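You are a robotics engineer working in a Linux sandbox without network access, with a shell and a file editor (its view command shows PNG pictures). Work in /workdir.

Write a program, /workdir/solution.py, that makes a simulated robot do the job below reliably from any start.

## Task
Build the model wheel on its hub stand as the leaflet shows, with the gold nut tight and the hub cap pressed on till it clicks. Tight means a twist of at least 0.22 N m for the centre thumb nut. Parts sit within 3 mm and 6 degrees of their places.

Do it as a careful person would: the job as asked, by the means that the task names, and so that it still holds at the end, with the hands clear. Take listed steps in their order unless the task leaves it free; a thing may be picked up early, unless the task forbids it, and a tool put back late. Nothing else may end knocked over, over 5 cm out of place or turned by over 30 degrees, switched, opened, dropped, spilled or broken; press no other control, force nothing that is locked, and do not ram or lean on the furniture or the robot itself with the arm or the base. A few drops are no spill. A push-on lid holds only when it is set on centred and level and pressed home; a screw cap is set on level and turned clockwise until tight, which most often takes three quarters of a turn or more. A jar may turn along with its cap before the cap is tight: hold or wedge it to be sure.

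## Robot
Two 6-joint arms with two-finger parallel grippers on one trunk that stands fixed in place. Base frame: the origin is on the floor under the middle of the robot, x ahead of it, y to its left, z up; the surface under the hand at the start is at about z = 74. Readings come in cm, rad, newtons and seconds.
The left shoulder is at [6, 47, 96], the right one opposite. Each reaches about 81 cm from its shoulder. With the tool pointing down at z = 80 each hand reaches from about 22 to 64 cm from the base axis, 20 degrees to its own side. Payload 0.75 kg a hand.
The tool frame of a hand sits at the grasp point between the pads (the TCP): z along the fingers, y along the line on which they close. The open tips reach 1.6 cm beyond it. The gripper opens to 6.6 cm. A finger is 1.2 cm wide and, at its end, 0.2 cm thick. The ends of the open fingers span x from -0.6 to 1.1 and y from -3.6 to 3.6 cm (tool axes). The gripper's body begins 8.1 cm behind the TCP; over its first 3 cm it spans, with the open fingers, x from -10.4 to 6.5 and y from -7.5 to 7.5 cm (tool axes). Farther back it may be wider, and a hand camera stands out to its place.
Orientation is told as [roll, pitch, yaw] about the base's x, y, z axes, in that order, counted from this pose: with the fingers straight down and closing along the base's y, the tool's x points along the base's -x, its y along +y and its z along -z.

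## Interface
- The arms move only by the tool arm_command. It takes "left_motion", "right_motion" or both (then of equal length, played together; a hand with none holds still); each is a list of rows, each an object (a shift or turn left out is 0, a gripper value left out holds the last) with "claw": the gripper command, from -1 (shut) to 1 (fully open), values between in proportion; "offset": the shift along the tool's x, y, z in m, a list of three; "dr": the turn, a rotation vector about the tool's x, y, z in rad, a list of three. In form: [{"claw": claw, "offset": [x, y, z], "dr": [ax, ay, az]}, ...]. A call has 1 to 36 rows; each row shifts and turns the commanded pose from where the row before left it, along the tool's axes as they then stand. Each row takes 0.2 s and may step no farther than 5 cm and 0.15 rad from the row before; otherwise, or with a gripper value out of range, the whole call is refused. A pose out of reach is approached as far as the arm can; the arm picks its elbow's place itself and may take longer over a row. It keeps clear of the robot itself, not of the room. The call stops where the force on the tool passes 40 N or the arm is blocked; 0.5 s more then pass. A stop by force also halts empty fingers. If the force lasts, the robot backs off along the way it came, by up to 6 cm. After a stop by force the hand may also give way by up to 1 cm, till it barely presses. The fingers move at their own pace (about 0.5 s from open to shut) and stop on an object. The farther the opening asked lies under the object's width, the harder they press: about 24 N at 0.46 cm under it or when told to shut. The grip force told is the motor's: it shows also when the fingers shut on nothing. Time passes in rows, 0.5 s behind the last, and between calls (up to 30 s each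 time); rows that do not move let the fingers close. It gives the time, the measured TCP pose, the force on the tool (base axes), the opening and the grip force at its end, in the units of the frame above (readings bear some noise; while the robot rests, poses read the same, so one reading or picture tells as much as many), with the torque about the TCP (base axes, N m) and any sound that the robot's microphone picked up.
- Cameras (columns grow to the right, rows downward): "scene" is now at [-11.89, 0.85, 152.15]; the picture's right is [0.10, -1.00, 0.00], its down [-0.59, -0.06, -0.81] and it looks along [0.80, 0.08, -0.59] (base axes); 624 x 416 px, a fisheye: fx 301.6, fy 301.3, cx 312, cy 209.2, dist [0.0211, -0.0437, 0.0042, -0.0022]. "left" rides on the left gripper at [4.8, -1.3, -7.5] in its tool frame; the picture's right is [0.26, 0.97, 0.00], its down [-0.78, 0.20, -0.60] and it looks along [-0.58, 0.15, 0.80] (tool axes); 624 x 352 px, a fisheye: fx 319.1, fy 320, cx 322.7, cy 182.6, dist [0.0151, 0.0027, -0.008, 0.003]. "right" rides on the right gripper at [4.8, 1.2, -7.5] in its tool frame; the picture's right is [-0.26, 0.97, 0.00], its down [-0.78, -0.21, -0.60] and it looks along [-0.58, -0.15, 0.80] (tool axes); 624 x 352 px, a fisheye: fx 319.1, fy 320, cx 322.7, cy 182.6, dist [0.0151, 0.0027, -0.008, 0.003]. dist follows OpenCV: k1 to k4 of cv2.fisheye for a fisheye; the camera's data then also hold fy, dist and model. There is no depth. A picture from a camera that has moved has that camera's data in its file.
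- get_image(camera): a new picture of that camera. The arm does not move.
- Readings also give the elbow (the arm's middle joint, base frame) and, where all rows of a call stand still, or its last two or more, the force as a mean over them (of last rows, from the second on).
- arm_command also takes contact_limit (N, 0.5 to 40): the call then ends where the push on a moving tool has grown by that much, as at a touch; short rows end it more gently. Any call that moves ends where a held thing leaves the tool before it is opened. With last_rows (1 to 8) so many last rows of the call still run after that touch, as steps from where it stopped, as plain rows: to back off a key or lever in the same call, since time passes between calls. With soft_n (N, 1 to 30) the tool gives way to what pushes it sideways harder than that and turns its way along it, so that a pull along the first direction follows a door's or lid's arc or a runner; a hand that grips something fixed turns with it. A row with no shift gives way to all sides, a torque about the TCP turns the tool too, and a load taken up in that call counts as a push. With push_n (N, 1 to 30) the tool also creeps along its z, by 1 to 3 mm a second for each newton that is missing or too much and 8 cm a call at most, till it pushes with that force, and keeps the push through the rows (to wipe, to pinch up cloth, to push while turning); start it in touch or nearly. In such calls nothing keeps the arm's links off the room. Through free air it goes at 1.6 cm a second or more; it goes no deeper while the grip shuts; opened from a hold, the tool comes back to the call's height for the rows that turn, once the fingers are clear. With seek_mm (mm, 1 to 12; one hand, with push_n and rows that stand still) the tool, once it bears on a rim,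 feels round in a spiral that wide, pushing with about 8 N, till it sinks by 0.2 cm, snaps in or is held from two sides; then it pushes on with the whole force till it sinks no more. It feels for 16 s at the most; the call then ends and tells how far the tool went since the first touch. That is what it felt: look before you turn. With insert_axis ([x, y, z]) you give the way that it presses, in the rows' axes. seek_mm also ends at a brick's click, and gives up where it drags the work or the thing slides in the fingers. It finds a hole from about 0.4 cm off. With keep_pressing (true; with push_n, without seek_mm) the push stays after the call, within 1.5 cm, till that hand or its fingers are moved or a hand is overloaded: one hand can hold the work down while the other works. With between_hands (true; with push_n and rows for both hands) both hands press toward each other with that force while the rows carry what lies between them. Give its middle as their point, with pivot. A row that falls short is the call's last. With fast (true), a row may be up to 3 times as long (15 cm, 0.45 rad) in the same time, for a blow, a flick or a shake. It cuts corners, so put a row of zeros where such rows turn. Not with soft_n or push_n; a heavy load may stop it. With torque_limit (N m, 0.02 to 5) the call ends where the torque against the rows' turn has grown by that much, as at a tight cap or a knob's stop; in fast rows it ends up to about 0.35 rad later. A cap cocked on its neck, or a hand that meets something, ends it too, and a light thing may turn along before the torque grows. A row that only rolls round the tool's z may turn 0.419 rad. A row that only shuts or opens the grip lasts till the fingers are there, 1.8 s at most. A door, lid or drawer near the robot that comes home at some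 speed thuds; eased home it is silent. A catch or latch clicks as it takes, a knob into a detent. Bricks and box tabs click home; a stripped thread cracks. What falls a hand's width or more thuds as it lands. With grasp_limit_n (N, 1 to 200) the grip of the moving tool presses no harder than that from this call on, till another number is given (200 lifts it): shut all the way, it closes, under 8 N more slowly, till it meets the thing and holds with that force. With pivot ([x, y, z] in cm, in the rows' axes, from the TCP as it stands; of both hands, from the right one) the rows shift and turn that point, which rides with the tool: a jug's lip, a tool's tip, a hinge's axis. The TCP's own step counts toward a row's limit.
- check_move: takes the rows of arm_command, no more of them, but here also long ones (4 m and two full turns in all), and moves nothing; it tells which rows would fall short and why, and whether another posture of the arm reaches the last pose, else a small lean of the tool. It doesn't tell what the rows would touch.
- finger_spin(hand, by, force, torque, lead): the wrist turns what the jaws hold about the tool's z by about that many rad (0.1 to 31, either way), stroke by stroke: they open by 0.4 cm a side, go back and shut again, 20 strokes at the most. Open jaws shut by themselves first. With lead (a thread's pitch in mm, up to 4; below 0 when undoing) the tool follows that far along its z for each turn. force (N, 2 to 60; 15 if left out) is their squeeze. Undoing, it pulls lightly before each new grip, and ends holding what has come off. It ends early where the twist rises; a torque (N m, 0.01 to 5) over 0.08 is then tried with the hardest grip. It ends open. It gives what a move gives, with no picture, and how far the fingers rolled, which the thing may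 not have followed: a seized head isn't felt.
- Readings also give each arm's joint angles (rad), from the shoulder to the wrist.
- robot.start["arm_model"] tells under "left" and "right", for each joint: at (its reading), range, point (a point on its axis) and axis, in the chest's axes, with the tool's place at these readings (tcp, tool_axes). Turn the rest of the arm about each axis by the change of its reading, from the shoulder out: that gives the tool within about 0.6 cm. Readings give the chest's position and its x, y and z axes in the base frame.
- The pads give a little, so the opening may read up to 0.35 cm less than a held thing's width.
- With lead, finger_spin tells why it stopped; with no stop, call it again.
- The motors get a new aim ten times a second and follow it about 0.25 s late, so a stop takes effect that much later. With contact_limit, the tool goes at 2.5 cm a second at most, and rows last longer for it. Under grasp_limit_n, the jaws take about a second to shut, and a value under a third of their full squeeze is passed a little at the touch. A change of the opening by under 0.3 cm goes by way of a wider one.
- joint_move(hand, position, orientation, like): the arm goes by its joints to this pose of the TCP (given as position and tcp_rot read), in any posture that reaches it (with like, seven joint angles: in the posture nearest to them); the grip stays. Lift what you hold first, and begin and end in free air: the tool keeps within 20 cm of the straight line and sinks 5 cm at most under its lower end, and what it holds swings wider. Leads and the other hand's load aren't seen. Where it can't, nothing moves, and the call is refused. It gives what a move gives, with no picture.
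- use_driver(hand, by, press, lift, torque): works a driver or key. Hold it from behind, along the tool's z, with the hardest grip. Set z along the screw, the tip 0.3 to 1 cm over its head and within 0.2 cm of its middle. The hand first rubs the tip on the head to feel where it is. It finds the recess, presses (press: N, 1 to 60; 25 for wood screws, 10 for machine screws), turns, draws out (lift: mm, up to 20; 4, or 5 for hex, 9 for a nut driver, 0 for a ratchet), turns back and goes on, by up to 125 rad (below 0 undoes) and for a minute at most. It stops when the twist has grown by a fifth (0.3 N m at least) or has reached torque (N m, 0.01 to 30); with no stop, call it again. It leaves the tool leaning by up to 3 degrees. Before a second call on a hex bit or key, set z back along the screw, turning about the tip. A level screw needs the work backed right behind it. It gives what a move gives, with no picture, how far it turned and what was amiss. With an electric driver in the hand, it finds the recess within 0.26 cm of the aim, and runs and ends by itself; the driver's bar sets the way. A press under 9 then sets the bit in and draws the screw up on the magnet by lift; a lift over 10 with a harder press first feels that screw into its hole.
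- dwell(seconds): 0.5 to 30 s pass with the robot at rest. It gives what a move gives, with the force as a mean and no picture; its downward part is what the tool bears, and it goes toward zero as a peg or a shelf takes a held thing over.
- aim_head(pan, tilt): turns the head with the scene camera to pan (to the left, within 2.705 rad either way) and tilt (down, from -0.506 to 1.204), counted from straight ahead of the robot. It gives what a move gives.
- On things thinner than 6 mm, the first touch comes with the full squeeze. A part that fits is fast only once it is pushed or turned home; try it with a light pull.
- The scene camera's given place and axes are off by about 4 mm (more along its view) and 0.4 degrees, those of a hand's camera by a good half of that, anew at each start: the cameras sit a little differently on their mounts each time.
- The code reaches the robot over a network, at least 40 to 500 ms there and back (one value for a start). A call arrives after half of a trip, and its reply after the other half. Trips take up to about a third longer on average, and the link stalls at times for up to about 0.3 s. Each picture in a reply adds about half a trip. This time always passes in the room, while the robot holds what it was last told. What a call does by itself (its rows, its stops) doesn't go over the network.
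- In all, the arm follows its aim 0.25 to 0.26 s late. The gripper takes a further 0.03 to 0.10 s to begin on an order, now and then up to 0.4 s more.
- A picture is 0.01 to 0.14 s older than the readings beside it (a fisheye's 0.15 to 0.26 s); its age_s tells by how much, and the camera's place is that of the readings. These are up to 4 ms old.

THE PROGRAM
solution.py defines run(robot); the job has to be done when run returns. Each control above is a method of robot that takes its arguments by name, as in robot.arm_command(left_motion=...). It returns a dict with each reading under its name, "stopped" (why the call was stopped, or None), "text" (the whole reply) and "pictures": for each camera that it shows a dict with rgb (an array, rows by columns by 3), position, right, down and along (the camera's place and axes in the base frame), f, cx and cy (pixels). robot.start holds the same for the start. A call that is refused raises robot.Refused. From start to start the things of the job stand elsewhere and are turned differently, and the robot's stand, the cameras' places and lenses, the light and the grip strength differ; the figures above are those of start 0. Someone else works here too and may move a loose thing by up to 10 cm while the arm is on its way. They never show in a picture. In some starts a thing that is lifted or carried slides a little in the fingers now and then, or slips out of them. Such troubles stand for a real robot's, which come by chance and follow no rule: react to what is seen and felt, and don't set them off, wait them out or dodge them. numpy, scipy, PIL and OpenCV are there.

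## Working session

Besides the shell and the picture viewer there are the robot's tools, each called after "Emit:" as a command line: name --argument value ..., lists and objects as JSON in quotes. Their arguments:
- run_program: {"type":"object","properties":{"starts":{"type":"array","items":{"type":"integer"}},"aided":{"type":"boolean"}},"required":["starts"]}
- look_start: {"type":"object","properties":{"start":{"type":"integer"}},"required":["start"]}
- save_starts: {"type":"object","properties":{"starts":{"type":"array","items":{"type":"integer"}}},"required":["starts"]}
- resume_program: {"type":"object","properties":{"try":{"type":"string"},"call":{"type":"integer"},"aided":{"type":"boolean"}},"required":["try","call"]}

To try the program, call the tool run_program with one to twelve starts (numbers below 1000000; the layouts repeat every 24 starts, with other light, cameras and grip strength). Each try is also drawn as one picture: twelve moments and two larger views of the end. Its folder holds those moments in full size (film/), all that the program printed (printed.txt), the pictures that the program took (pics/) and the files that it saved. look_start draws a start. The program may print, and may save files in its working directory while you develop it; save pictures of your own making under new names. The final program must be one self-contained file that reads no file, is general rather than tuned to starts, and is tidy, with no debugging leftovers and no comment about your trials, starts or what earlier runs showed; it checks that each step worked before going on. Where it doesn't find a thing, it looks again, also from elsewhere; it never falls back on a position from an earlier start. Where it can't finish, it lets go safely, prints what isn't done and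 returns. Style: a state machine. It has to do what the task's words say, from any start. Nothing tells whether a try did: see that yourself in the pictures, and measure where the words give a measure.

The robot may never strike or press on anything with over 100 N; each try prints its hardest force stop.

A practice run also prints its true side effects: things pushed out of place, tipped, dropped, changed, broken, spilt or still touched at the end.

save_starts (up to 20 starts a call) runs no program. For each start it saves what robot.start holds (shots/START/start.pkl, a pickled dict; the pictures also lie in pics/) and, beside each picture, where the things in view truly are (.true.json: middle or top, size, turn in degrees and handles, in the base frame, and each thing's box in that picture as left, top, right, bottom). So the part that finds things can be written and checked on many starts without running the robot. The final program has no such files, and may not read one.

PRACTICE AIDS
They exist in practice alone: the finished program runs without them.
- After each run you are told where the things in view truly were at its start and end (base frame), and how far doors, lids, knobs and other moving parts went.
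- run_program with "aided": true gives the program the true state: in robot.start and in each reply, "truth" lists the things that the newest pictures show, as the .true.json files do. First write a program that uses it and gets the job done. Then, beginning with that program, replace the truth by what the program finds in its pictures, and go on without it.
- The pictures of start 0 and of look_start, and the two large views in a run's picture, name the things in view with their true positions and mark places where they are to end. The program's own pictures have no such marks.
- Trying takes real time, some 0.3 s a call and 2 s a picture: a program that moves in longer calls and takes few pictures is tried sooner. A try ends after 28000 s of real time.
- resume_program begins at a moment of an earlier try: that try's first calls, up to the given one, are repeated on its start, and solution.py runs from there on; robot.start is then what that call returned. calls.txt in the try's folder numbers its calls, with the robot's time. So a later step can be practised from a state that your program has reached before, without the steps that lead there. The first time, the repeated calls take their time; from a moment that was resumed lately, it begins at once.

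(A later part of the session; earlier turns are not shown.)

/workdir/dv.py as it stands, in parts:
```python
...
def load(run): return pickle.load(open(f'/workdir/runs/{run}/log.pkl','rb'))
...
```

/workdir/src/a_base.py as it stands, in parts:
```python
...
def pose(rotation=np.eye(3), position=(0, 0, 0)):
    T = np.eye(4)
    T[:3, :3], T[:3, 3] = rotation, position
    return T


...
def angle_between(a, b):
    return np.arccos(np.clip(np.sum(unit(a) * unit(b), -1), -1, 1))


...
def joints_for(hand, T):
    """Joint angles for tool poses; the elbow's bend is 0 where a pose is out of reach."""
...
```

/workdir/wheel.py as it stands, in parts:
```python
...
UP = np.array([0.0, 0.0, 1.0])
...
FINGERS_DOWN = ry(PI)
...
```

```bash
cd /workdir && cat src/d_plan.py; cat lg.sh; cat dv.py; cat devlog.py
```

```text
# ------------------------------------------------------------------------------------------- planning

MAX_OPENING = 6.6
PAD = np.array([0.42, 0.0, 1.1])
HOVER = 3.5
ANY_TURN = np.radians(np.arange(0, 360, 15))

# What each part sits on, where, and at which turns about the axle. Entry is the height over its seat at which
# it first meets something that it has to fit; rest is where lowering ends: the fingers don't fit between tyre
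# and rim, the nut stops on its thread and the cap on its catch.
Seat = namedtuple("Seat", "base place turns entry rest")
SEATS = dict(
    disc=Seat("stand", shift(z=2.16), ANY_TURN, 2.95, 0.0),
    caliper=Seat("stand", shift(4.95, 0, 1.15), [TAB_ANGLE], 1.05, 0.0),
    rim=Seat("stand", shift(z=1.76), FIFTH * np.arange(5), 1.7, 0.0),
    tyre=Seat("stand", shift(z=2.13), ANY_TURN, 3.25, 1.45),
    spacer=Seat("stand", shift(z=5.18), ANY_TURN, 3.25, 0.0),
    nut=Seat("stand", shift(z=6.07), ANY_TURN, 2.35, 1.17),
    insert=Seat("rim", shift(5.1, 0, 2.4), FIFTH * (np.arange(5) + 0.5), 1.3, 0.0),
    cap=Seat("stand", shift(z=7.37), ANY_TURN, 1.05, 0.25))
WHEEL_RADIUS = 9.2

# Ways to pinch a part: tool poses in the part's frame, the widths there, and costs.
Grasps = namedtuple("Grasps", "tools widths costs")


def pinches(*kinds):
    pitches = np.radians(np.arange(-180, 180, 7.5))
    tools, widths, costs = [], [], []
    for frames, width, heights, cost in kinds:
        for frame in frames:
            for rank, height in enumerate(heights):
                for flip in (0, PI):
                    tools.append(frame @ shift(z=height) @ rz(flip) @ ry(pitches) @ FINGERS_DOWN @ shift(*-PAD))
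                    widths += [width] * len(pitches)
                    costs.append(cost + 0.15 * rank + 0.6 * np.minimum(pitches ** 2, 1.5))
    return Grasps(np.concatenate(tools), np.array(widths), np.concatenate(costs))


ACROSS = rz(ANY_TURN[:12])
GRASPS = dict(
    disc=pinches((ACROSS, 4.76, (1.1, 1.3), 0)),
    caliper=pinches(([shift(0.55)], 2.78, (1.3, 1.7, 0.9), 0), ([rz(PI / 2)], 2.47, (2.0,), 2)),
    rim=pinches((rz(FIFTH * (np.arange(5) + 0.5)) @ shift(6.58) @ rz(PI / 2), 0.75, (1.8, 2.4), 0)),
    tyre=pinches((rz(ANY_TURN) @ shift(8.17) @ rz(PI / 2), 2.05, (2.45, 2.65), 0)),
    spacer=pinches((ACROSS, 3.6, (0.52, 0.7, 0.9), 0)),
    nut=pinches((ACROSS[1::2], 3.42, (0.85, 0.65, 1.05), 0), (ACROSS[::2], 3.48, (0.85, 0.65), 0.5)),
    insert=pinches(([shift(0.15)], 0.6, (1.38, 1.6), 0), ([rz(PI / 2)], 2.85, (0.55, 0.3), 2)),
    cap=pinches((ACROSS, 2.5, (0.62, 0.85, 0.4), 0)))

# The target is a seat (relative to the seat's base) if the plan is final, and otherwise a spot in the room.
Plan = namedtuple("Plan", "cost hand grasp width opening target final")
NO_PLAN = Plan(np.inf, *[None] * 6)


def cheapest(plans):
    return min(plans, key=lambda plan: plan.cost, default=NO_PLAN)


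def gaps(world, tools, points, without=(), doubt=0.3):
    """How far points that ride on each of the tool poses stay from things; doubt is taken off for unsure ones."""
    points = apply(tools, points).astype(np.float32)
    gap = points[..., 2] - TABLE_Z
    if world.leaflet is not None:
        gap = np.minimum(gap, LEAFLET.distance(apply(inverse(world.leaflet), points)))
    for name, body in world.bodies.items():
        T = world.pose(name)
        corners = apply(T, body.shape.corners)
        near = np.all((points > corners.min(0) - 3) & (points < corners.max(0) + 3), -1)
        if name not in without and near.any():
            gap[near] = np.minimum(gap[near], body.shape.distance(apply(inverse(T), points[near])) - doubt * (not body.sure))
    return gap


def crowding(world, tools, opening, without=(), leeway=0.0):
    """A cost for the hand's nearness to things as it comes in along its fingers; infinite where it would touch."""
    points = hand_points(opening)
    margins = 0.04 + 0.06 * (FINGERTIP[2] - points[:, 2])
    cost = np.zeros(len(tools))
    for back in (0, 0.8, 1.8, HOVER):
        free = np.isfinite(cost)
        if free.any():
            slack = gaps(world, tools[free] @ shift(z=-back), points, without) - margins
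            cost[free] += np.where(slack.min(1) < -leeway, np.inf, 0.5 * np.sum(np.maximum(0.4 - slack, 0) ** 2, 1))
    return cost


def effort(world, hand, tools, rise=2.0):
    """The strain of reaching tool poses, of backing away from them, and of standing higher."""
    variants = (tools, tools @ shift(z=-HOVER), shift(z=rise) @ tools)
    joints = [world.postures(hand, T) for T in variants]
    smooth = np.all([abs(q - joints[0]).max(-1) < 1.0 for q in joints], 0)
    return np.where(smooth, np.max([strain(q) for q in joints], 0), np.inf)


def judged(costs, limit, judge, widths=0.0):
    """Adds judge(indices, width) to the lowest costs, and rules the others out."""
    chosen, widths = np.argsort(costs)[:limit], np.broadcast_to(widths, len(costs))
    chosen = chosen[np.isfinite(costs[chosen])]
    result = np.full(len(costs), np.inf)
    for width in np.unique(widths[chosen]):
        i = chosen[widths[chosen] == width]
        result[i] = costs[i] + judge(i, width)
    return result


def clear_height(kind):
    """How far over its seat a part is free of the stand."""
    seat = SEATS[kind]
    return AXLE_TOP + 1 - seat.place[2, 3] if kind in ("disc", "rim") else seat.entry + 1.2


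class Planner:
    """Finds the best way to get one part onto the stand, if need be by way of a free spot on the mat."""

    def __init__(self, world, name, turns, leeway=0.0):
        self.world, self.name, self.kind, self.leeway = world, name, world.bodies[name].kind, leeway
        self.grasps, self.seat = GRASPS[self.kind], SEATS[self.kind]
        self.targets = rz(np.array(turns)) @ self.seat.place
        self.fits = {hand: self.fitting(hand, self.grasps) for hand in HANDS}

    def crowding(self, tools, opening, without=()):
        return crowding(self.world, tools, opening, without, self.leeway)

    def fitting(self, hand, grasps):
        """For each grasp, the cost of fitting the part with it, and the best of its seats."""
        count, usable = len(self.targets), np.nonzero(grasps.tools[:, 2, 2] < -0.3)[0]
        table = np.full((len(grasps.tools), count), np.inf)
        if len(usable):
            low = self.seat.rest if self.kind == "tyre" else 0.0
            seats = self.world.pose(self.seat.base) @ shift(z=low) @ self.targets
            tools, widths = (seats @ grasps.tools[usable, None]).reshape(-1, 4, 4), np.repeat(grasps.widths[usable], count)
            _, first, copies = np.unique(tools.reshape(-1, 16).round(2) + 0.0, axis=0, return_index=True, return_inverse=True)
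            costs = judged(effort(self.world, hand, tools[first], clear_height(self.kind) - low), 700,
                           lambda i, width: self.crowding(tools[first[i]], width + 0.7, [self.name]), widths[first])
            table[usable] = costs[copies.ravel()].reshape(-1, count)
        return table.min(1), table.argmin(1)

    def picking(self, hand, extra):
        """For each grasp, the cost of taking the part where it lies plus extra, and the opening to come with."""
        grasps, tools = self.grasps, self.world.pose(self.name) @ self.grasps.tools
        costs = np.where(tools[:, 2, 2] < -0.45, effort(self.world, hand, tools) + grasps.costs + extra, np.inf)
        costs += 0.5 * tools[:, 2, 1] ** 2
        openings = np.minimum(grasps.widths + np.array([[1.8], [0.9]]), MAX_OPENING)
        options = np.array([judged(costs + 0.5 * k, 400, lambda i, width: self.crowding(tools[i], width), row)
                            for k, row in enumerate(openings)])
        return options.min(0), openings[options.argmin(0), np.arange(len(costs))]

    def direct(self, hand):
        fit, seat = self.fits[hand]
        costs, openings = self.picking(hand, fit)
        i = costs.argmin()
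        return Plan(costs[i], hand, self.grasps.tools[i], self.grasps.widths[i], openings[i], self.targets[seat[i]], True)

    def spots(self):
        """Upright poses on free parts of the mat away from the wheel, and what it would cost to go on from each."""
        world, shape = self.world, SHAPES[self.kind]
        reach = MAT_HALF - min(0.75 * shape.radius + 1, 8)
        grid = np.stack(np.meshgrid(*[np.linspace(-r, r, int(r / 1.2)) for r in reach], [MAT_Z - TABLE_Z]), -1)
        places = np.array([shift(*p) for p in apply(world.pose("mat"), grid.reshape(-1, 3))])
        ring = np.concatenate([at_height(polygon(shape.radius * r, 20), 1.0) for r in (0.1, 0.55, 1)])
        room = np.minimum(gaps(world, places, ring, ["mat", self.name]).min(1), 2.2)
        room = np.minimum(room, norm((places - world.pose("stand"))[:, :2, 3]) - WHEEL_RADIUS - shape.radius - 1)
        order = np.argsort(norm(places[:, :2, 3] - [30, 0]) - 8 * room)
        spots = (places[order[room[order] > 0.6][:24], None] @ rz(ANY_TURN[::2])).reshape(-1, 4, 4)
        onward = np.full(len(spots), np.inf)
        for hand in HANDS:
            costs = self.fits[hand][0] + self.grasps.costs
            good = np.nonzero(np.isfinite(costs) & (self.grasps.tools[:, 2, 2] < -0.78))[0]
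            good = good[np.argsort(costs[good])[:120]]
            if len(good):
                onward = np.minimum(onward, (effort(world, hand, spots[:, None] @ self.grasps.tools[good]) + costs[good]).min(1))
        return spots, onward

    def setting_down(self, hand, grasp, width, spots, onward, most_lean):
        """Puts a part held by this grasp down as near to upright as the hand can, where going on is cheap."""
        shape, plans = SHAPES[self.kind], []
        side = np.sign(np.cross(grasp[:3, 2], -UP) @ grasp[:3, 1]) or 1.0
        leans = angle_between(grasp[:3, 2], -UP) - np.array([0.9, 0.78, 0.66])
        for lean in [0.0, *leans[(leans > 0) & (leans < most_lean)]] if len(spots) else []:
            tipped = twisted(np.r_[grasp[:3, 1] * side * lean, 0, 0, 0])
            tipped[:3, 3] = -apply(tipped, shape.middle)
            tipped[2, 3] -= apply(tipped, shape.corners)[:, 2].min()
            tools = spots @ tipped @ grasp
            costs = judged(onward + 4 * lean + effort(self.world, hand, tools), 12,
                           lambda k, _: self.crowding(tools[k], width + 0.7, [self.name]))
            plans.append(Plan(costs.min(), hand, grasp, width, None, spots[costs.argmin()] @ tipped, False))
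        return cheapest(plans)

    def indirect(self, hand, spots, onward):
        grasps, tilt = self.grasps, angle_between(self.world.pose(self.name)[:3, 2], UP)
        costs, openings = self.picking(hand, 2 + 3 * np.maximum(angle_between(grasps.tools[:, :3, 2], -UP) - 0.65, 0))
        best = NO_PLAN
        for i in np.argsort(costs)[:40]:
            if costs[i] + onward.min(initial=np.inf) < best.cost:
                plan = self.setting_down(hand, grasps.tools[i], grasps.widths[i], spots, onward, tilt - 0.5)
                best = cheapest([best, plan._replace(cost=plan.cost + costs[i], opening=openings[i])])
        return best

    def aside(self):
        spots = self.spots()
        return cheapest([self.indirect(hand, *spots) for hand in HANDS])

    def best(self):
        plan = cheapest([self.direct(hand) for hand in HANDS])
        return plan if plan.cost < 3.0 else cheapest([plan, self.aside()])

    def as_held(self, plan, final):
        """Mends a plan for the way the part really sits in the hand."""
        grasp = inverse(self.world.bodies[self.name].local)
        if final:
            costs, seat = self.fitting(plan.hand, Grasps(grasp[None], np.array([plan.width]), None))
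            return plan._replace(cost=costs[0], grasp=grasp, target=self.targets[seat[0]], final=True)
        spots, onward = self.spots()
        return self.setting_down(plan.hand, grasp, plan.width, spots, np.minimum(onward, 20), PI)


def viewpoint(world, hand, point, distance, earlier=(), without=()):
    """A tool pose whose camera sees the point between the open fingers, unlike from earlier eyes, and its cost."""
    eye = world.mount(hand)[:3, 3]
    turns = (rz(ANY_TURN)[:, None] @ ry(np.radians([-60, -45, -30, -15, 0, 15, 30, 45]))).reshape(-1, 4, 4)
    turns = np.concatenate([turns @ rz(roll) @ FINGERS_DOWN for roll in (0, PI / 2, -PI / 2)])
    ranges = distance + np.array([0, 5, 10])
    tools = np.concatenate([shift(*point) @ turns @ shift(*-(eye + r * unit(FINGERTIP - eye))) for r in ranges])
    joints, eyes = world.postures(hand, tools), apply(tools, eye[None])[:, 0]
    costs = strain(joints) + 0.25 * norm(joints - world.joints[hand]) + np.repeat([0, 0.6, 1.4], len(turns))
    costs += 3 * np.maximum(angle_between(eyes - point, UP) - 0.55, 0) ** 2 + 0.5 * (1 + tools[:, 2, 2])
    for other in earlier:
        costs += 6 * np.maximum(0.55 - angle_between(eyes - point, other - point), 0)

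    def judge(i, _):
        blocked = np.zeros(len(i))
        for name in set(world.bodies) - {"mat", *without}:
            back = inverse(world.pose(name))
            blocked += world.bodies[name].shape.hides(apply(back, point), apply(back, eyes[i]))
        return 2 * blocked + np.where(gaps(world, tools[i], hand_points(MAX_OPENING)).min(1) < 2.5, np.inf, 0)

    costs = judged(costs, 150, judge)
    return tools[costs.argmin()], costs.min()
#!/bin/bash
# lg.sh run from to [all]
awk -v a=$2 -v b=$3 '{n=$1; sub("#","",n); if(n+0>=a && n+0<=b) print}' /workdir/runs/$1/dev.txt | sed 's/cpu.*//; s/; the commanded pose.*//; s/  */ /g; s/\[ /[/g' | if [ "$4" = all ]; then cat; else grep -v " look \| rec "; fi | cut -c1-170
import os
os.environ.setdefault('OPENBLAS_NUM_THREADS','1')
import pickle, time, sys
from wheel import *
np.set_printoptions(precision=2,suppress=True,linewidth=200)
KIND={'brake disc':'disc','brake caliper':'caliper','wheel rim':'rim','model tyre':'tyre','spacer collar':'spacer','spoke insert':'insert','centre thumb nut':'nut','hub cap':'cap','hub stand':'stand','wheel board':'mat'}
def load(run): return pickle.load(open(f'/workdir/runs/{run}/log.pkl','rb'))
def truth_poses(truth):
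    out={};k=0
    for t in truth:
        if t['name'] not in KIND: continue
        kind=name=KIND[t['name']]
        if kind=='insert': name=f'insert{k}'; k+=1
        out[name]=(kind,shift(*t['centre'])@rz(np.radians(t['yaw']+(90 if kind=='mat' else 0)))@shift(z=-t['size'][2]/2),t['tilt'])
    return out
def overlay(view,solids,sc=2,flip=True,text=None):
    im=cv2.resize(view.image[:,:,::-1].astype(np.uint8),None,fx=sc,fy=sc,interpolation=cv2.INTER_CUBIC)
    c,_=cv2.findContours(cv2.resize(view.covered,None,fx=sc,fy=sc),cv2.RETR_LIST,cv2.CHAIN_APPROX_NONE); cv2.drawContours(im,c,-1,(255,0,255),1)
    for k,(sh,T) in enumerate(solids):
        m=Marks(view,sh,T,[s for j,s in enumerate(solids) if j!=k])
        if not len(m): continue
        for p,s in zip((m.pixels+.5)*sc-.5,m.scan(3).support()): cv2.circle(im,(int(p[0]*16),int(p[1]*16)),12,(0,255,255) if s>0.4 else (0,0,255),-1,shift=4)
    if flip and view.camera!='scene': im=im[::-1,::-1].copy()
    if text: cv2.putText(im,text,(5,18),0,0.6,(0,255,255),2)
    return im
def sheet(ims,cols,name='a'):
    ims=list(ims); H=max(i.shape[0] for i in ims); W=max(i.shape[1] for i in ims); ims=[cv2.copyMakeBorder(i,0,H-i.shape[0],0,W-i.shape[1],0) for i in ims]
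    while len(ims)%cols: ims.append(ims[0]*0)
    cv2.imwrite(f'/workdir/v/{name}.png',np.vstack([np.hstack(ims[k:k+cols]) for k in range(0,len(ims),cols)]))
def merged(*truths):
    out=[]
    for tr in truths:
        for t in tr:
            if 'centre' in t and not any(o['name']==t['name'] and (t['name']!='spoke insert' or norm(np.subtract(o['centre'],t['centre']))<1.2) for o in out): out.append(t)
    return out
def noted(run):
    L=load(run); out={}
    for i,c,P,white,_,tool,op,B in pickle.load(open(f'/workdir/runs/{run}/notes.pkl','rb')):
        v=View(c,L[i][2]['pictures'][c],white); v.pose=P
        if tool is not None: v.cover_fingers(tool,op)
        v.B=B; v.tool=tool; v.truth=L[i][2].get('truth'); out[i]=v
    return out
def show(run,ids,sc=1.5,cols=2,marks=True,name='a'):
    V=noted(run); sheet([overlay(V[i],[(SHAPES[k],T) for k,T,_,_ in V[i].B.values()] if marks else [],sc,text=str(i)) for i in ids],cols,name)
def crop(v,solids,point,half=80,sc=3,text=None,gamma=0.7):
    img=v.image; v.image=np.clip((img/255)**gamma*255,0,255); vv=v.image; v.image=img
    im=cv2.resize(vv[:,:,::-1].astype(np.uint8),None,fx=sc,fy=sc,interpolation=cv2.INTER_CUBIC)
    for k,(sh,T) in enumerate(solids):
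        m=Marks(v,sh,T,[s for j,s in enumerate(solids) if j!=k],spacing=5)
        if not len(m): continue
        for p,s in zip((m.pixels+.5)*sc-.5,m.scan(3).support()): cv2.circle(im,(int(p[0]*16),int(p[1]*16)),14,(0,255,0) if s>0.4 else (0,0,255),-1,shift=4)
    c=((v.pixels(point)+.5)*sc).astype(int); H=half*sc; im=cv2.copyMakeBorder(im,H,H,H,H,0); c=np.clip(c,0,v.size*sc); im=im[c[1]:c[1]+2*H,c[0]:c[0]+2*H]
    if v.camera!='scene': im=im[::-1,::-1].copy()
    if text: cv2.putText(im,text,(5,18),0,0.6,(0,255,255),2)
    return im
import pickle, numpy as np
class Logged:
    """wraps the robot, keeps every call"""
    def __init__(s,robot):
        s.rb=robot; s.start=robot.start; s.Refused=robot.Refused; s.log=[('start',{},robot.start)]; s.truth={}; s.t=0; s.notes=[]
    def __getattr__(s,name):
        def call(**kw):
            r=getattr(s.rb,name)(**kw); s.log.append((name,kw,r)); s.t=r.get('time_s',s.t); return r
        return call
    def save(s): pickle.dump(s.log,open('log.pkl','wb')); pickle.dump(s.notes,open('notes.pkl','wb'))
```

```bash
cd /workdir && cat src/f_find.py
```

```text
# -------------------------------------------------------------------------------------------- finding

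CELL = 0.25
CHART = np.stack(np.meshgrid(np.arange(10, 100, CELL), np.arange(-70, 70, CELL), indexing="ij"), -1)
# The circles (radius, height) by which the large parts are found; the others are found by their tone.
CIRCLES = dict(stand=((7.5, 1.12), (2.23, 2.13)), tyre=((7.15, 3.4), (9.0, 3.0)),
               rim=((6.8, 3.6), (2.22, 3.43), (7.6, 0.33)), disc=((4.6, 0.54), (2.38, 1.57), (1.28, 1.57)))
SMALL = {RED: ["caliper"], GOLD: ["nut"], BLUE: ["insert", "cap"], GREY: ["spacer"]}
TUMBLES = np.array([pose(R) for R in Rotation.random(2500, random_state=0).as_matrix()])

GOOD_MATCH, FAIR_MATCH = 0.65, 0.42

Sighting = namedtuple("Sighting", "score kind pose flat")


def chart(view, z):
    """The view's colours on a level plane, and which of them it really shows."""
    pixels = view.pixels(np.dstack([CHART, np.full(CHART.shape[:2], z)]))
    return view.colours(pixels), view.shows(pixels)


def correlate(field, reach, kernel):
    steps = CELL * np.arange(-int(reach / CELL), int(reach / CELL) + 1)
    weights = kernel(*np.meshgrid(steps, steps, indexing="ij"))
    return cv2.filter2D(field.astype(np.float32), -1, weights.astype(np.float32), borderType=cv2.BORDER_CONSTANT)


def find_patch(field, reach, inside, outside, allowed=True):
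    """The place and turn at which the field is highest over the inside of a pattern as against its outside."""
    best = -np.inf, None
    for yaw in np.radians(np.arange(-18, 19, 3)):
        def kernel(x, y):
            masks = [mask(x * np.cos(yaw) + y * np.sin(yaw), y * np.cos(yaw) - x * np.sin(yaw)) for mask in (inside, outside)]
            return masks[0] / masks[0].sum() - masks[1] / masks[1].sum()

        scores = np.where(allowed, correlate(field, reach, kernel), -np.inf)
        if scores.max() > best[0]:
            best = scores.max(), shift(*CHART.reshape(-1, 2)[scores.argmax()], TABLE_Z) @ rz(yaw)
    return best


def find_mat(view):
    def depth(x, y):
        return np.minimum(MAT_HALF[0] - abs(x), MAT_HALF[1] - abs(y))

    colours, shown = chart(view, MAT_Z)
    ahead = colours[shown & (depth(CHART[..., 0] - 48, CHART[..., 1]) > 0)]
    if len(ahead) < 1000:
        return None
    view.white = np.median(ahead[ahead[:, 1] >= np.median(ahead[:, 1] / (ahead[:, 0] + 1)) * ahead[:, 0]], 0)
    score, T = find_patch(view.likeness(colours, GREEN) * shown, 48, lambda x, y: abs(depth(x, y) - 2) < 2,
                          lambda x, y: abs(depth(x, y) + 2) < 2)
    return T if score > 0.35 else None


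def find_leaflet(world, view):
    """The middle of the line where the pale leaflet meets the table behind the mat."""
    colours, shown = chart(view, TABLE_Z)
    paleness = np.log((colours[..., 2] + 6) / (colours[..., 0] + 6))
    behind = apply(inverse(world.pose("mat")), np.dstack([CHART, np.zeros(shown.shape)]))[..., 0] - MAT_HALF[0]
    score, T = find_patch(paleness, 23, lambda x, y: (abs(x - 1.5) < 1.5) & (abs(y) < 21),
                          lambda x, y: (abs(x + 1.5) < 1.5) & (abs(y) < 21), shown & (abs(behind - 13) < 8))
    return T if score > 0.1 else None


def on_table(world, points):
    """Whether parts can lie at these points: near the mat, behind the table's front edge, before the leaflet."""
    fits = (world.over_mat(points) > -15) & (apply(inverse(world.pose("mat")), points)[..., 0] > -MAT_HALF[0] - 6.5)
    if world.leaflet is not None:
        fits &= apply(inverse(world.leaflet), points)[..., 0] < -0.5
    return fits


def landings(world, view, shape, T, without):
    """The poses on the ray through a posed shape's middle at which it rests on something."""
    middle = apply(T, shape.middle)
    ray = (middle - view.eye) / (middle - view.eye)[2]
    rises = np.arange(0, 10, 0.2) + TABLE_Z - 0.4 - apply(T, shape.corners)[:, 2].min()
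    poses = np.array([shift(*ray * rise) @ T for rise in rises])
    gap = gaps(world, poses, shape.probes, without, doubt=-0.3).min(1)
    touches = np.nonzero((gap[:-1] < -0.1) & (gap[1:] >= -0.1))[0]
    return [shift(*ray * -np.clip(gap[i + 1], -0.1, 0.2)) @ poses[i + 1] for i in touches[:2]]


def spot_large(world, view, kind):
    """Likely places of a large round part, the best first."""
    total = 0
    for radius, z in CIRCLES[kind]:
        colours, shown = chart(view, MAT_Z + z)
        dx, dy = [cv2.GaussianBlur(d, (0, 0), 0.8) for d in np.gradient(np.log(colours + 20), axis=(0, 1))]
        weight = shown / (np.sum(dx * dx + dy * dy, 2) + 0.05 ** 2)
        for field, wave in ((np.sum(dx * dx - dy * dy, 2), np.cos), (np.sum(2 * dx * dy, 2), np.sin)):
            def kernel(x, y):
                ring = np.exp(-0.5 * ((np.hypot(x, y) - radius) / 0.25) ** 2)
                return ring / ring.sum() * wave(2 * np.arctan2(y, x))

            total = total + correlate(field * weight, radius + 1, kernel) / len(CIRCLES[kind])
    peaks = (total >= maximum_filter(total, 13)) & (total > 0.12)
    points, scores = at_height(CHART[peaks], MAT_Z), total[peaks]
    free = on_table(world, points)
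    for name, body in world.bodies.items():
        if body.kind in CIRCLES:
            free &= norm((points - world.pose(name)[:3, 3])[:, :2]) > 0.7 * body.shape.radius
    found = []
    for i in np.argsort(-scores * free)[:min(4, free.sum())]:
        found.append(fit_large(world, [view], kind, shift(*points[i]), 0.5, []))
    return sorted(found, key=lambda sighting: -sighting.score)


def tone_field(world, view, tone, explained):
    """How well each pixel fits a tone, apart from the fingers and the things named."""
    mask = view.covered.copy()
    for name in explained:
        if world.bodies[name].shape.tone == tone:
            mask |= view.silhouette(world.bodies[name].shape, world.pose(name))
    return (view.likeness(view.image, tone) * (1 - cv2.dilate(mask, np.ones((3, 3), np.uint8)))).astype(np.float32)


def match_outlines(view, field, shape, point, turns, reach):
    """For each turn of the shape, how well its outline can cover a blob near the point, and its pose there."""
    frame, cell, half = shift(*point) @ aligning(UP, unit(view.eye - point)), shape.radius / 9, 14
    steps = cell * np.arange(-half - int(reach / cell), half + int(reach / cell) + 1)
    plane = apply(frame, np.stack(np.meshgrid(steps, steps, [0.0]), -1)[:, :, 0])
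    windows = np.lib.stride_tricks.sliding_window_view(sample(field, view.pixels(plane)), (2 * half + 1,) * 2)
    windows, centres = windows.reshape(-1, (2 * half + 1) ** 2), plane[half:-half, half:-half].reshape(-1, 3)
    masks = np.zeros((len(turns), 2 * half + 1, 2 * half + 1), np.uint8)
    for lump in shape.lumps:
        flat = apply(turns, lump - shape.middle) @ frame[:3, :2]
        for mask, corners in zip(masks, (16 * (0.96 * flat / cell + half)).astype(np.int32)):
            cv2.fillConvexPoly(mask, cv2.convexHull(corners), 1, shift=4)
    borders = (maximum_filter(masks, (1, 11, 11)) - masks).reshape(len(turns), -1).astype(np.float32)
    masks = masks.reshape(len(turns), -1).astype(np.float32)
    scores = masks @ windows.T / (masks.sum(1, keepdims=True) + borders @ windows.T)
    poses = turns @ shift(*-shape.middle)
    poses[:, :3, 3] += centres[scores.argmax(1)]
    return scores.max(1), poses


def upright_turns(shape):
    return rz(np.arange(0, max(shape.period, 0.1), PI / 18))


def spot_small(world, view, tone):
    """Likely places of the small parts of one tone that the model doesn't have yet, the best first."""
    field = tone_field(world, view, tone, set(world.bodies) - {"mat"})
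    pixels = np.stack(np.meshgrid(*[np.arange(n) for n in view.size]), -1)
    field *= on_table(world, view.meets(pixels, MAT_Z))
    scale = view.focal[0] / (view.eye[2] - MAT_Z)
    found = []
    for _ in range(14):
        smooth = cv2.GaussianBlur(field, (0, 0), 0.45 * scale)
        pixel = pixels.reshape(-1, 2)[smooth.argmax()]
        if smooth.max() < 0.25:
            break
        options = []
        for kind in SMALL[tone]:
            shape = SHAPES[kind]
            level, leaning = upright_turns(shape), TUMBLES[TUMBLES[:, 2, 2] > 0.7][:360 if shape.period > PI else 30]
            scores, poses = match_outlines(view, field, shape, view.meets(pixel, MAT_Z + 0.5), np.r_[level, leaning], shape.radius)
            scores[len(level):] -= 0.07
            options += [Sighting(scores.max(), kind, T, False) for T in landings(world, view, shape, poses[scores.argmax()], [])[:1]]
        if options:
            found.append(max(options, key=lambda sighting: sighting.score))
            field *= 1 - cv2.dilate(view.silhouette(SHAPES[found[-1].kind], found[-1].pose), np.ones((3, 3), np.uint8))
        cv2.circle(field, pixel.tolist(), int(0.6 * scale) + 1, 0, -1)
    return sorted([s for s in found if s.score > 0.25], key=lambda sighting: -sighting.score)


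def unlikeliness(world, shape, T, without):
    """A penalty for a pose at which a thing would float, stick in something, fall over or be upside down."""
    points = np.r_[shape.corners, shape.probes]
    gap = gaps(world, T[None], points, without, doubt=0)[0]
    feet = apply(T, points[gap < max(gap.min(), 0) + 0.3])[:, :2].astype(np.float32)
    overhang = -cv2.pointPolygonTest(cv2.convexHull(feet), apply(T, shape.middle)[:2].tolist(), True)
    return 0.1 * (np.clip(overhang - 0.3, 0, 1) + np.clip(abs(gap.min()) - 0.3, 0, 1) + 0.3 * (T[2, 2] < 0.5))


def refine(world, views, kind, T, sigma, without, flat=False):
    """Fits a part to the edges in all the views, each of which may be a little off."""
    shape, count, others = SHAPES[kind], len(views), world.solids(["mat", *without])
    about_middle = adjoint(shift(*shape.middle)) * sigma
    slop = np.kron(np.diag([1.0] * count + [0.0]), np.diag(sigmas(0.01, 0.12) ** 2))
    fit = Fit([T] * (count + 1), np.kron(np.ones((count + 1, count + 1)), about_middle @ about_middle.T) + slop)

    def marks():
        return {k: m for k, view in enumerate(views) for m in [Marks(view, shape, fit.posed(k), others)] if len(m) >= FEWEST_MARKS}

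    for step in (fit.capture, fit.finish):
        found = marks()
        if found:
            step(found)
    scores = [m.scan(3).agreement() if kind in CIRCLES else 0.7 * m.scan(3).agreement() + 0.3 * m.contrast()
              for m in marks().values()]
    T = fit.posed(count)
    return Sighting(np.mean(scores or [0.0]) - unlikeliness(world, shape, T, without), kind, T, flat)


def fit_large(world, views, kind, T, doubt, without):
    """Fits a large part about a rough place: first its circles, then its turn, then its lean."""
    shape, others = SHAPES[kind], world.solids(["mat", *without])
    T = shift(*T[:2, 3], MAT_Z if world.over_mat(T[:3, 3]) > -shape.radius / 2 else TABLE_Z)
    level = sigmas([0.003, 0.003, 0.0], [doubt, doubt, 0.02])
    best = refine(world, views, kind, T, level, without, True)
    if shape.period:
        def turn_score(turned):
            marks = [Marks(view, shape, turned, others) for view in views]
            return sum(np.sum((m.scan(5).match(np.zeros(len(m)), 3.0)[1] - 0.3)[abs(m.gain[:, 2]) > 0.15 * norm(m.gain[:, 3:])])
                       for m in marks if len(m))

        turns = sorted(best.pose @ rz(np.arange(0, shape.period, PI / 45)), key=turn_score)[-3:]
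        options = [refine(world, views, kind, T, sigmas([0.003, 0.003, 0.04], [0.15, 0.15, 0.02]), without, True) for T in turns]
        best = max(options, key=lambda sighting: turn_score(sighting.pose))
    if kind != "stand":
        leaning = refine(world, views, kind, best.pose, sigmas([0.6 / shape.radius] * 2 + [0.02], [doubt, doubt, 0.5]), without)
        if leaning.score > best.score + 0.06:
            best = leaning
    return best


def plain(world, sighting):
    """Whether a sighting leaves no doubt: a good match of a part that lies flat, away from the mat's edge."""
    shape = SHAPES[sighting.kind]
    return sighting.flat and sighting.score > GOOD_MATCH and abs(world.over_mat(sighting.pose[:3, 3])) > min(shape.radius, 3)


def fit_small(world, views, kinds, point, reach, without):
    """Tries small parts of one tone near a point, lying flat and, if that fits poorly, tumbled in every way."""
    view = views[-1]
    explained = [name for name, body in world.bodies.items() if body.sure and name not in ("mat", *without)]
    field = tone_field(world, view, SHAPES[kinds[0]].tone, explained)
    found = [Sighting(0.0, kinds[0], shift(*point), False)]

    def attempt(kind, turns, count, sigma, flat):
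        shape = SHAPES[kind]
        scores, poses = match_outlines(view, field, shape, point, turns, reach)
        for _ in range(count):
            i = scores.argmax()
            if scores[i] < 0.2:
                break
            for T in landings(world, view, shape, poses[i], without):
                found.append(refine(world, views, kind, T, sigma, without, flat))
            alike = angle_between(poses[:, :3, 2], poses[i, :3, 2]) < 0.35
            if shape.period > PI:
                alike &= angle_between(poses[:, :3, 0], poses[i, :3, 0]) < 0.45
            scores[alike] = 0

    def best():
        return max(found, key=lambda sighting: sighting.score + 0.04 * sighting.flat)

    for kind in kinds:
        attempt(kind, upright_turns(SHAPES[kind]), 4, sigmas([0.003, 0.003, 0.15], [0.3, 0.3, 0.02]), True)
    if "cap" in kinds:
        attempt("cap", rx(np.array([PI])), 1, sigmas(0.1, 0.3), False)
    if not plain(world, best()):
        for kind in kinds:
            irregular = SHAPES[kind].period > PI
            turns = TUMBLES if irregular else TUMBLES[:250]
            if kind in ("spacer", "nut"):
                turns = turns[turns[:, 2, 2] > 0]
            attempt(kind, turns, 10 if irregular else 6, sigmas(0.15, 0.3), False)
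    return best()


def recognise(world, views, name):
    """Works out from close views what lies where a thing is believed to be, and how it lies."""
    body = world.bodies[name]
    for view in views:
        view.pose = world.camera_frame(view)[0]
    if body.kind in CIRCLES:
        return fit_large(world, views, body.kind, world.pose(name), 0.6, [name])
    return fit_small(world, views, SMALL[body.shape.tone], world.middle(name), 2.0, [name])
```

```bash
cd /workdir && ./lg.sh 010_start6 190 530 | grep -v "twist" | head -70; echo; ./lg.sh 010_start11 395 640 | head -60
```

```text
191 353 carry nut 
200 366 fit nut 
513 837 !! screw: the nut doesn't get tight
513 837 screw nut 
516 842 recover nut 
520 850 !! inspect: no nut at the place where it was believed to be
520 850 inspect nut 
523 856 search nut 
525 860 new cap [44.65 -21.75 76.03] seen 0.00 shown 0.00 tilt 0/0 err [6.15 4.75 0.03]
525 860 new nut [51.75 0.39 82.02] seen 0.00 shown 0.00 tilt 0/0 err [0.45 0.09 -0.38] dyaw -3
525 860 search nut 

 #402 the right tool went since the first touch: [-0.01, 0.02, -0.38]
403 724 !! fit: the insert doesn't go home
403 724 fit insert 
404 725 recover insert 
406 731 carry insert 
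408 735 !! set_down: the right arm stopped: stopped in row 7 (right hand): the force on the tool passed its limit at 40 N (the readings are from after the stop)
 #408 stops so far: 1, the hardest at 40 N
 #408 stopped in row 7 (right hand): the force on the tool passed its limit at 40 N (the readings are from after the stop)
408 735 set_down insert 
 #409 stops so far: 1, the hardest at 40 N
409 736 recover insert 
 #410 stops so far: 1, the hardest at 40 N
411 737 carry insert 
 #412 stops so far: 1, the hardest at 40 N
 #413 stops so far: 1, the hardest at 40 N
 #414 stops so far: 1, the hardest at 40 N
 #415 stops so far: 1, the hardest at 40 N
 #416 stops so far: 1, the hardest at 40 N
416 746 set_down insert 
 #417 stops so far: 1, the hardest at 40 N
418 749 inspect insert+ insert [36.99 8.55 76.23] seen 0.87 shown 0.97 tilt 0/0 err [-0.01 0.25 0.03] dyaw 0 
418 749 prepare insert+ left cost 0.3 final 1 open 2.4 tilt 15 pitch 15 
 #419 stops so far: 1, the hardest at 40 N
 #420 stops so far: 1, the hardest at 40 N
 #422 stops so far: 1, the hardest at 40 N
 #423 stops so far: 1, the hardest at 40 N
 #424 stops so far: 1, the hardest at 40 N
 #425 stops so far: 1, the hardest at 40 N
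425 764 pick insert+ w 0.48 
 #426 stops so far: 1, the hardest at 40 N
427 768 carry insert+ 
 #428 stops so far: 1, the hardest at 40 N
 #430 stops so far: 1, the hardest at 40 N
 #431 stops so far: 1, the hardest at 40 N
 #432 stops so far: 1, the hardest at 40 N
 #433 stops so far: 1, the hardest at 40 N
 #435 stops so far: 1, the hardest at 40 N
 #436 stops so far: 1, the hardest at 40 N
 #438 stops so far: 1, the hardest at 40 N
 #439 stops so far: 1, the hardest at 40 N
 #440 stops so far: 1, the hardest at 40 N
 #441 stops so far: 1, the hardest at 40 N
 #442 stops so far: 1, the hardest at 40 N
443 788 fit insert+ 
 #444 stops so far: 1, the hardest at 40 N
 #445 stops so far: 1, the hardest at 40 N
 #446 stops so far: 1, the hardest at 40 N
446 792 release insert+ 
 #447 stops so far: 1, the hardest at 40 N
448 794 verify insert+ 
448 794 accept insert+ 
 #449 stops so far: 1, the hardest at 40 N
 #450 stops so far: 1, the hardest at 40 N
 #452 stops so far: 1, the hardest at 40 N
453 805 inspect insert++ insert [31.84 -26.57 74.78] seen 0.70 shown 0.84 tilt 161/16 err [0.44 0.03 -1.02] dyaw -1 
453 805 prepare insert++ right cost 16.4 final 0 open 4.7 tilt 28 pitch 135 
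 #454 stops so far: 1, the hardest at 40 N
457 814 !! pick: the fingers met something over the insert
 #456 stops so far: 1, the hardest at 40 N
 #457 stops so far: 1, the hardest at 40 N
```

```bash
cd /workdir && sed -i "s/^STD=.*/STD=('left_','right_','time_s','chest','head','left joints','right joints','taken','stops so far')/" dev.py && sed -i 's/| cut -c1-170/| grep -v "stops so far" | cut -c1-170/' lg.sh && cat > w1.py <<'E'
from dv import *
run,a,b=sys.argv[1],int(sys.argv[2]),int(sys.argv[3]); L=load(run)
for i in range(a,b):
    n,kw,r=L[i]
    if n!='arm_command': continue
    h='left' if 'left_motion' in kw else 'right'; rows=kw[h+'_motion']
    T=pose(Rotation.from_euler("xyz",r[h+"_tcp_rot"]).as_matrix(),r[h+"_position"])@FINGERS_DOWN; q=joints_for(h,T)
    tw=-np.dot(r[h+'_wrist_torque'],T[:3,2])
    tr={t['name']:t for t in r.get('truth') or []}
    print(i,'%.0f'%r['time_s'],h[0],len(rows),np.array(r[h+'_position']),'tilt %.0f'%np.degrees(angle_between(T[:3,2],-UP)),'q6 %.2f'%q[5],'w %.2f'%r[h+'_width'],'F',np.array(r[h+'_force']).round(0),'tw %.2f'%tw,(r['stopped'] or '')[:40],{k:v for k,v in kw.items() if 'motion' not in k and k!='insert_axis'} or '', [l for l in r['text'].split('\n') if 'heard' in l] or '')
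E
python3 w1.py 010_start6 199 270
```

```text
199 366 r 4 [51.05 -0.93 83.74] tilt 59 q6 1.80 w 3.28 F [ -7. -11.   5.] tw -0.04   
201 368 r 2 [51.06 -0.93 83.74] tilt 59 q6 1.81 w 3.28 F [ 4.  8. -1.] tw -0.02   
202 370 r 1 [51.05 -0.93 83.75] tilt 59 q6 1.81 w 4.40 F [-1. -2. -0.] tw -0.00   
204 372 r 4 [51.02 -0.84 83.55] tilt 57 q6 1.75 w 4.40 F [-5. -8.  2.] tw 0.04   
206 374 r 4 [51.19 -0.83 83.75] tilt 57 q6 1.76 w 4.40 F [ 6. 11. -6.] tw 0.04   
207 375 r 1 [51.26 -0.93 83.76] tilt 57 q6 1.75 w 3.30 F [ 3.  6. -0.] tw 0.07   
208 378 r 6 [51.05 -0.37 83.55] tilt 56 q6 1.62 w 3.30 F [-11. -18.   5.] tw 0.02  {'torque_limit': 0.2} 
209 379 r 2 [51.06 -0.35 83.55] tilt 56 q6 1.61 w 3.30 F [0. 5. 2.] tw -0.03   
210 380 r 1 [51.11 -0.29 83.48] tilt 56 q6 1.61 w 4.40 F [ 1.  2. -1.] tw -0.00   
212 383 r 8 [51.43 -1.17 83.96] tilt 58 q6 1.86 w 4.40 F [ 5.  9. -6.] tw -0.05   
214 385 r 4 [51.58 -1.24 83.99] tilt 58 q6 1.89 w 4.40 F [ 7.  9. -5.] tw -0.04   
215 387 r 1 [51.57 -1.23 84.01] tilt 58 q6 1.88 w 3.33 F [ 5.  6. -1.] tw 0.02   
216 390 r 8 [50.99 -0.33 83.49] tilt 56 q6 1.62 w 3.30 F [-12. -17.   6.] tw -0.02  {'torque_limit': 0.2} 
217 391 r 2 [50.99 -0.33 83.49] tilt 56 q6 1.61 w 3.30 F [-5. -4.  2.] tw 0.02   
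218 392 r 1 [51.02 -0.24 83.5 ] tilt 56 q6 1.61 w 4.42 F [-4. -6.  0.] tw 0.07   
220 395 r 7 [51.54 -1.26 83.63] tilt 58 q6 1.85 w 4.42 F [ 6.  9. -6.] tw -0.05   
222 397 r 4 [51.46 -1.14 83.85] tilt 58 q6 1.85 w 4.42 F [ 1. -0. -5.] tw -0.01   
223 398 r 1 [51.51 -1.16 83.9 ] tilt 58 q6 1.85 w 3.30 F [-0.  0. -0.] tw 0.15   
224 400 r 7 [51.04 -0.32 83.41] tilt 56 q6 1.62 w 3.30 F [-11. -16.   4.] tw 0.03  {'torque_limit': 0.2} 
225 402 r 2 [51.05 -0.32 83.42] tilt 56 q6 1.61 w 3.30 F [2. 6. 0.] tw -0.01   
226 403 r 1 [51.03 -0.36 83.44] tilt 56 q6 1.61 w 4.40 F [ -6. -12.   0.] tw -0.01   
228 406 r 7 [51.44 -1.12 83.87] tilt 58 q6 1.85 w 4.40 F [ 6. 10. -5.] tw -0.08   
230 408 r 4 [51.49 -1.07 83.92] tilt 58 q6 1.86 w 4.40 F [ 6. 10. -7.] tw -0.06   
231 410 r 1 [51.57 -1.16 83.91] tilt 58 q6 1.86 w 3.30 F [ 6.  8. -0.] tw 0.05   
232 413 r 7 [51.06 -0.34 83.45] tilt 56 q6 1.62 w 3.30 F [-13. -18.   6.] tw -0.05  {'torque_limit': 0.2} 
233 414 r 2 [51.07 -0.34 83.46] tilt 56 q6 1.62 w 3.30 F [ 2.  7. -0.] tw 0.02   
234 416 r 1 [51.05 -0.36 83.48] tilt 56 q6 1.61 w 4.42 F [ -6. -12.   1.] tw -0.01   
236 419 r 8 [51.49 -1.12 83.9 ] tilt 58 q6 1.89 w 4.42 F [ 6. 10. -6.] tw -0.07   
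238 421 r 4 [51.65 -1.21 83.99] tilt 58 q6 1.90 w 4.42 F [ 5.  8. -4.] tw -0.06   
239 422 r 1 [51.66 -1.18 84.01] tilt 58 q6 1.90 w 3.33 F [3. 6. 1.] tw 0.13   
240 426 r 8 [51.06 -0.34 83.42] tilt 57 q6 1.62 w 3.30 F [-12. -18.   6.] tw 0.02  {'torque_limit': 0.2} 
241 427 r 2 [51.06 -0.33 83.43] tilt 56 q6 1.62 w 3.30 F [ -7. -10.   2.] tw -0.02   
242 429 r 1 [51.05 -0.35 83.45] tilt 56 q6 1.62 w 4.42 F [ -6. -10.   2.] tw -0.01   
244 431 r 7 [51.52 -1.19 83.71] tilt 58 q6 1.85 w 4.42 F [ 7. 10. -5.] tw -0.04   
246 433 r 4 [51.55 -0.97 83.84] tilt 58 q6 1.85 w 4.42 F [ 6. 11. -5.] tw -0.06   
247 435 r 1 [51.67 -1.1  83.85] tilt 58 q6 1.86 w 3.30 F [ 7. 10. -1.] tw -0.06   
248 438 r 7 [51.14 -0.35 83.34] tilt 57 q6 1.64 w 3.30 F [-14. -18.   5.] tw 0.02  {'torque_limit': 0.2} 
249 439 r 2 [51.14 -0.35 83.35] tilt 57 q6 1.64 w 3.30 F [ 1.  4. -0.] tw -0.02   
250 441 r 1 [51.22 -0.24 83.42] tilt 57 q6 1.63 w 4.40 F [ 1.  3. -1.] tw -0.03   
252 444 r 8 [51.46 -1.11 83.84] tilt 58 q6 1.89 w 4.40 F [ 6. 10. -6.] tw -0.07   
254 446 r 4 [51.73 -1.37 83.76] tilt 58 q6 1.88 w 4.40 F [-5. -6.  2.] tw 0.01   
255 447 r 1 [51.63 -1.21 83.76] tilt 58 q6 1.88 w 3.30 F [-7. -8.  2.] tw 0.05   
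256 450 r 8 [51.1  -0.28 83.23] tilt 56 q6 1.60 w 3.30 F [-14. -20.   5.] tw -0.02  {'torque_limit': 0.2} 
257 451 r 2 [51.08 -0.28 83.26] tilt 56 q6 1.59 w 3.30 F [-11. -19.  -2.] tw 0.03   
258 453 r 1 [51.08 -0.27 83.32] tilt 56 q6 1.59 w 4.40 F [ -7. -12.   0.] tw -0.03   
260 456 r 7 [51.53 -0.89 83.92] tilt 58 q6 1.84 w 4.40 F [ 6. 10. -6.] tw -0.03   
262 458 r 4 [51.44 -1.17 83.81] tilt 58 q6 1.84 w 4.40 F [ 7. 10. -5.] tw -0.01   
263 459 r 1 [51.44 -1.17 83.82] tilt 58 q6 1.85 w 3.30 F [ 7. 10.  0.] tw -0.03   
264 462 r 7 [50.97 -0.23 83.35] tilt 56 q6 1.60 w 3.30 F [-15. -20.   6.] tw -0.07  {'torque_limit': 0.2} 
265 463 r 2 [50.96 -0.22 83.36] tilt 56 q6 1.59 w 3.30 F [-12. -19.   0.] tw 0.01   
266 465 r 1 [50.98 -0.22 83.49] tilt 56 q6 1.58 w 4.40 F [ -7. -11.   2.] tw 0.01   
268 468 r 7 [51.55 -1.02 83.68] tilt 58 q6 1.84 w 4.40 F [ 6. 10. -6.] tw -0.04   
```

```bash
cd /workdir && for s in 8 9 10 11 0 6; do echo "== $s"; grep -n "twist\|tighten\|left the tool\|heard" runs/010_start$s/dev.txt | awk -F: '{ $1=""; print}' | sed 's/cpu.*//; s/  */ /g; s/; the commanded.*//; s/twist //; s/q6 //' | cut -c1-60 | head -32 | tr '\n' '|'; echo; done
```

```text
== 8
 278 500 -0.31 0.651| 279 501 0.33 0.666| 280 502 0.36 0.683| 281 504 0.30 0.710| 282 505 0.42 0.734| 282 505 tighten nut | #501 heard snap|
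== 9
 144 277 !! carry the left arm stopped stopped in row 12 (le| #144 stopped in row 12 (left hand) the held thing left the | 333 691 -0.31 -0.927| 334 693 0.27 -0.909| 335 694 0.31 -0.883| 336 696 0.30 -0.862| 337 698 0.37 -0.836| 337 698 tighten nut | #576 heard snap| #592 heard pop|
== 10
 362 736 -0.19 0.351| 363 738 0.35 0.362| 364 739 0.39 0.384| 364 739 tighten nut | #510 heard snap|
== 11
 200 340 !! screw the left arm stopped stopped in row 5 (lef| #200 stopped in row 5 (left hand) the held thing left the t| 292 555 -0.27 1.363| 293 556 0.34 1.373| 294 557 0.40 1.390| 294 557 tighten nut |
== 0
 293 546 -0.14 -1.377| 294 548 0.22 -1.361| 295 549 0.22 -1.341| 296 551 0.32 -1.313| 297 552 0.34 -1.291| 298 554 0.26 -1.268| 299 555 0.33 -1.243| 300 557 0.34 -1.213| 301 558 0.33 -1.192| 302 560 0.30 -1.166| 303 561 0.24 -1.128| 303 561 tighten nut | 304 562 0.20 -1.089| 305 564 0.24 -1.047| 306 565 0.24 -1.006| 307 567 0.18 -0.967| 308 568 0.16 -0.915| 309 570 0.07 -0.865| 310 571 0.07 -0.806| 310 571 tighten nut | 311 575 !! screw the left arm stopped stopped in row 16 (le| #311 stopped in row 16 (left hand) the held thing left the |
== 6
 175 320 !! carry the right arm stopped stopped in row 8 (ri| #175 stopped in row 8 (right hand) the held thing left the | 626 1052 -0.10 0.747| 627 1054 0.15 0.784| 628 1056 0.31 0.821| 629 1057 0.30 0.847| 630 1059 0.26 0.863| 631 1060 0.34 0.898| 632 1062 0.27 0.918| 633 1063 0.26 0.956| 634 1065 0.22 0.979| 635 1066 0.25 1.019| 636 1068 0.28 1.035| 643 1079 0.03 -1.145| 643 1079 tighten nut | 644 1081 -0.08 -0.713| 645 1083 0.21 -0.672| 646 1084 0.26 -0.625| 647 1086 0.35 -0.587| 648 1087 0.22 -0.553| 649 1089 0.21 -0.497| 650 1090 0.19 -0.428| 651 1092 0.14 -0.371| 652 1094 0.09 -0.301| 652 1094 tighten nut | 661 1111 0.00 -0.371|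 662 1112 0.28 -0.313| 663 1114 0.12 -0.253| 664 1115 0.22 -0.192| 665 1117 0.24 -0.131| 666 1118 0.22 -0.076| 667 1120 0.22 -0.018|
```

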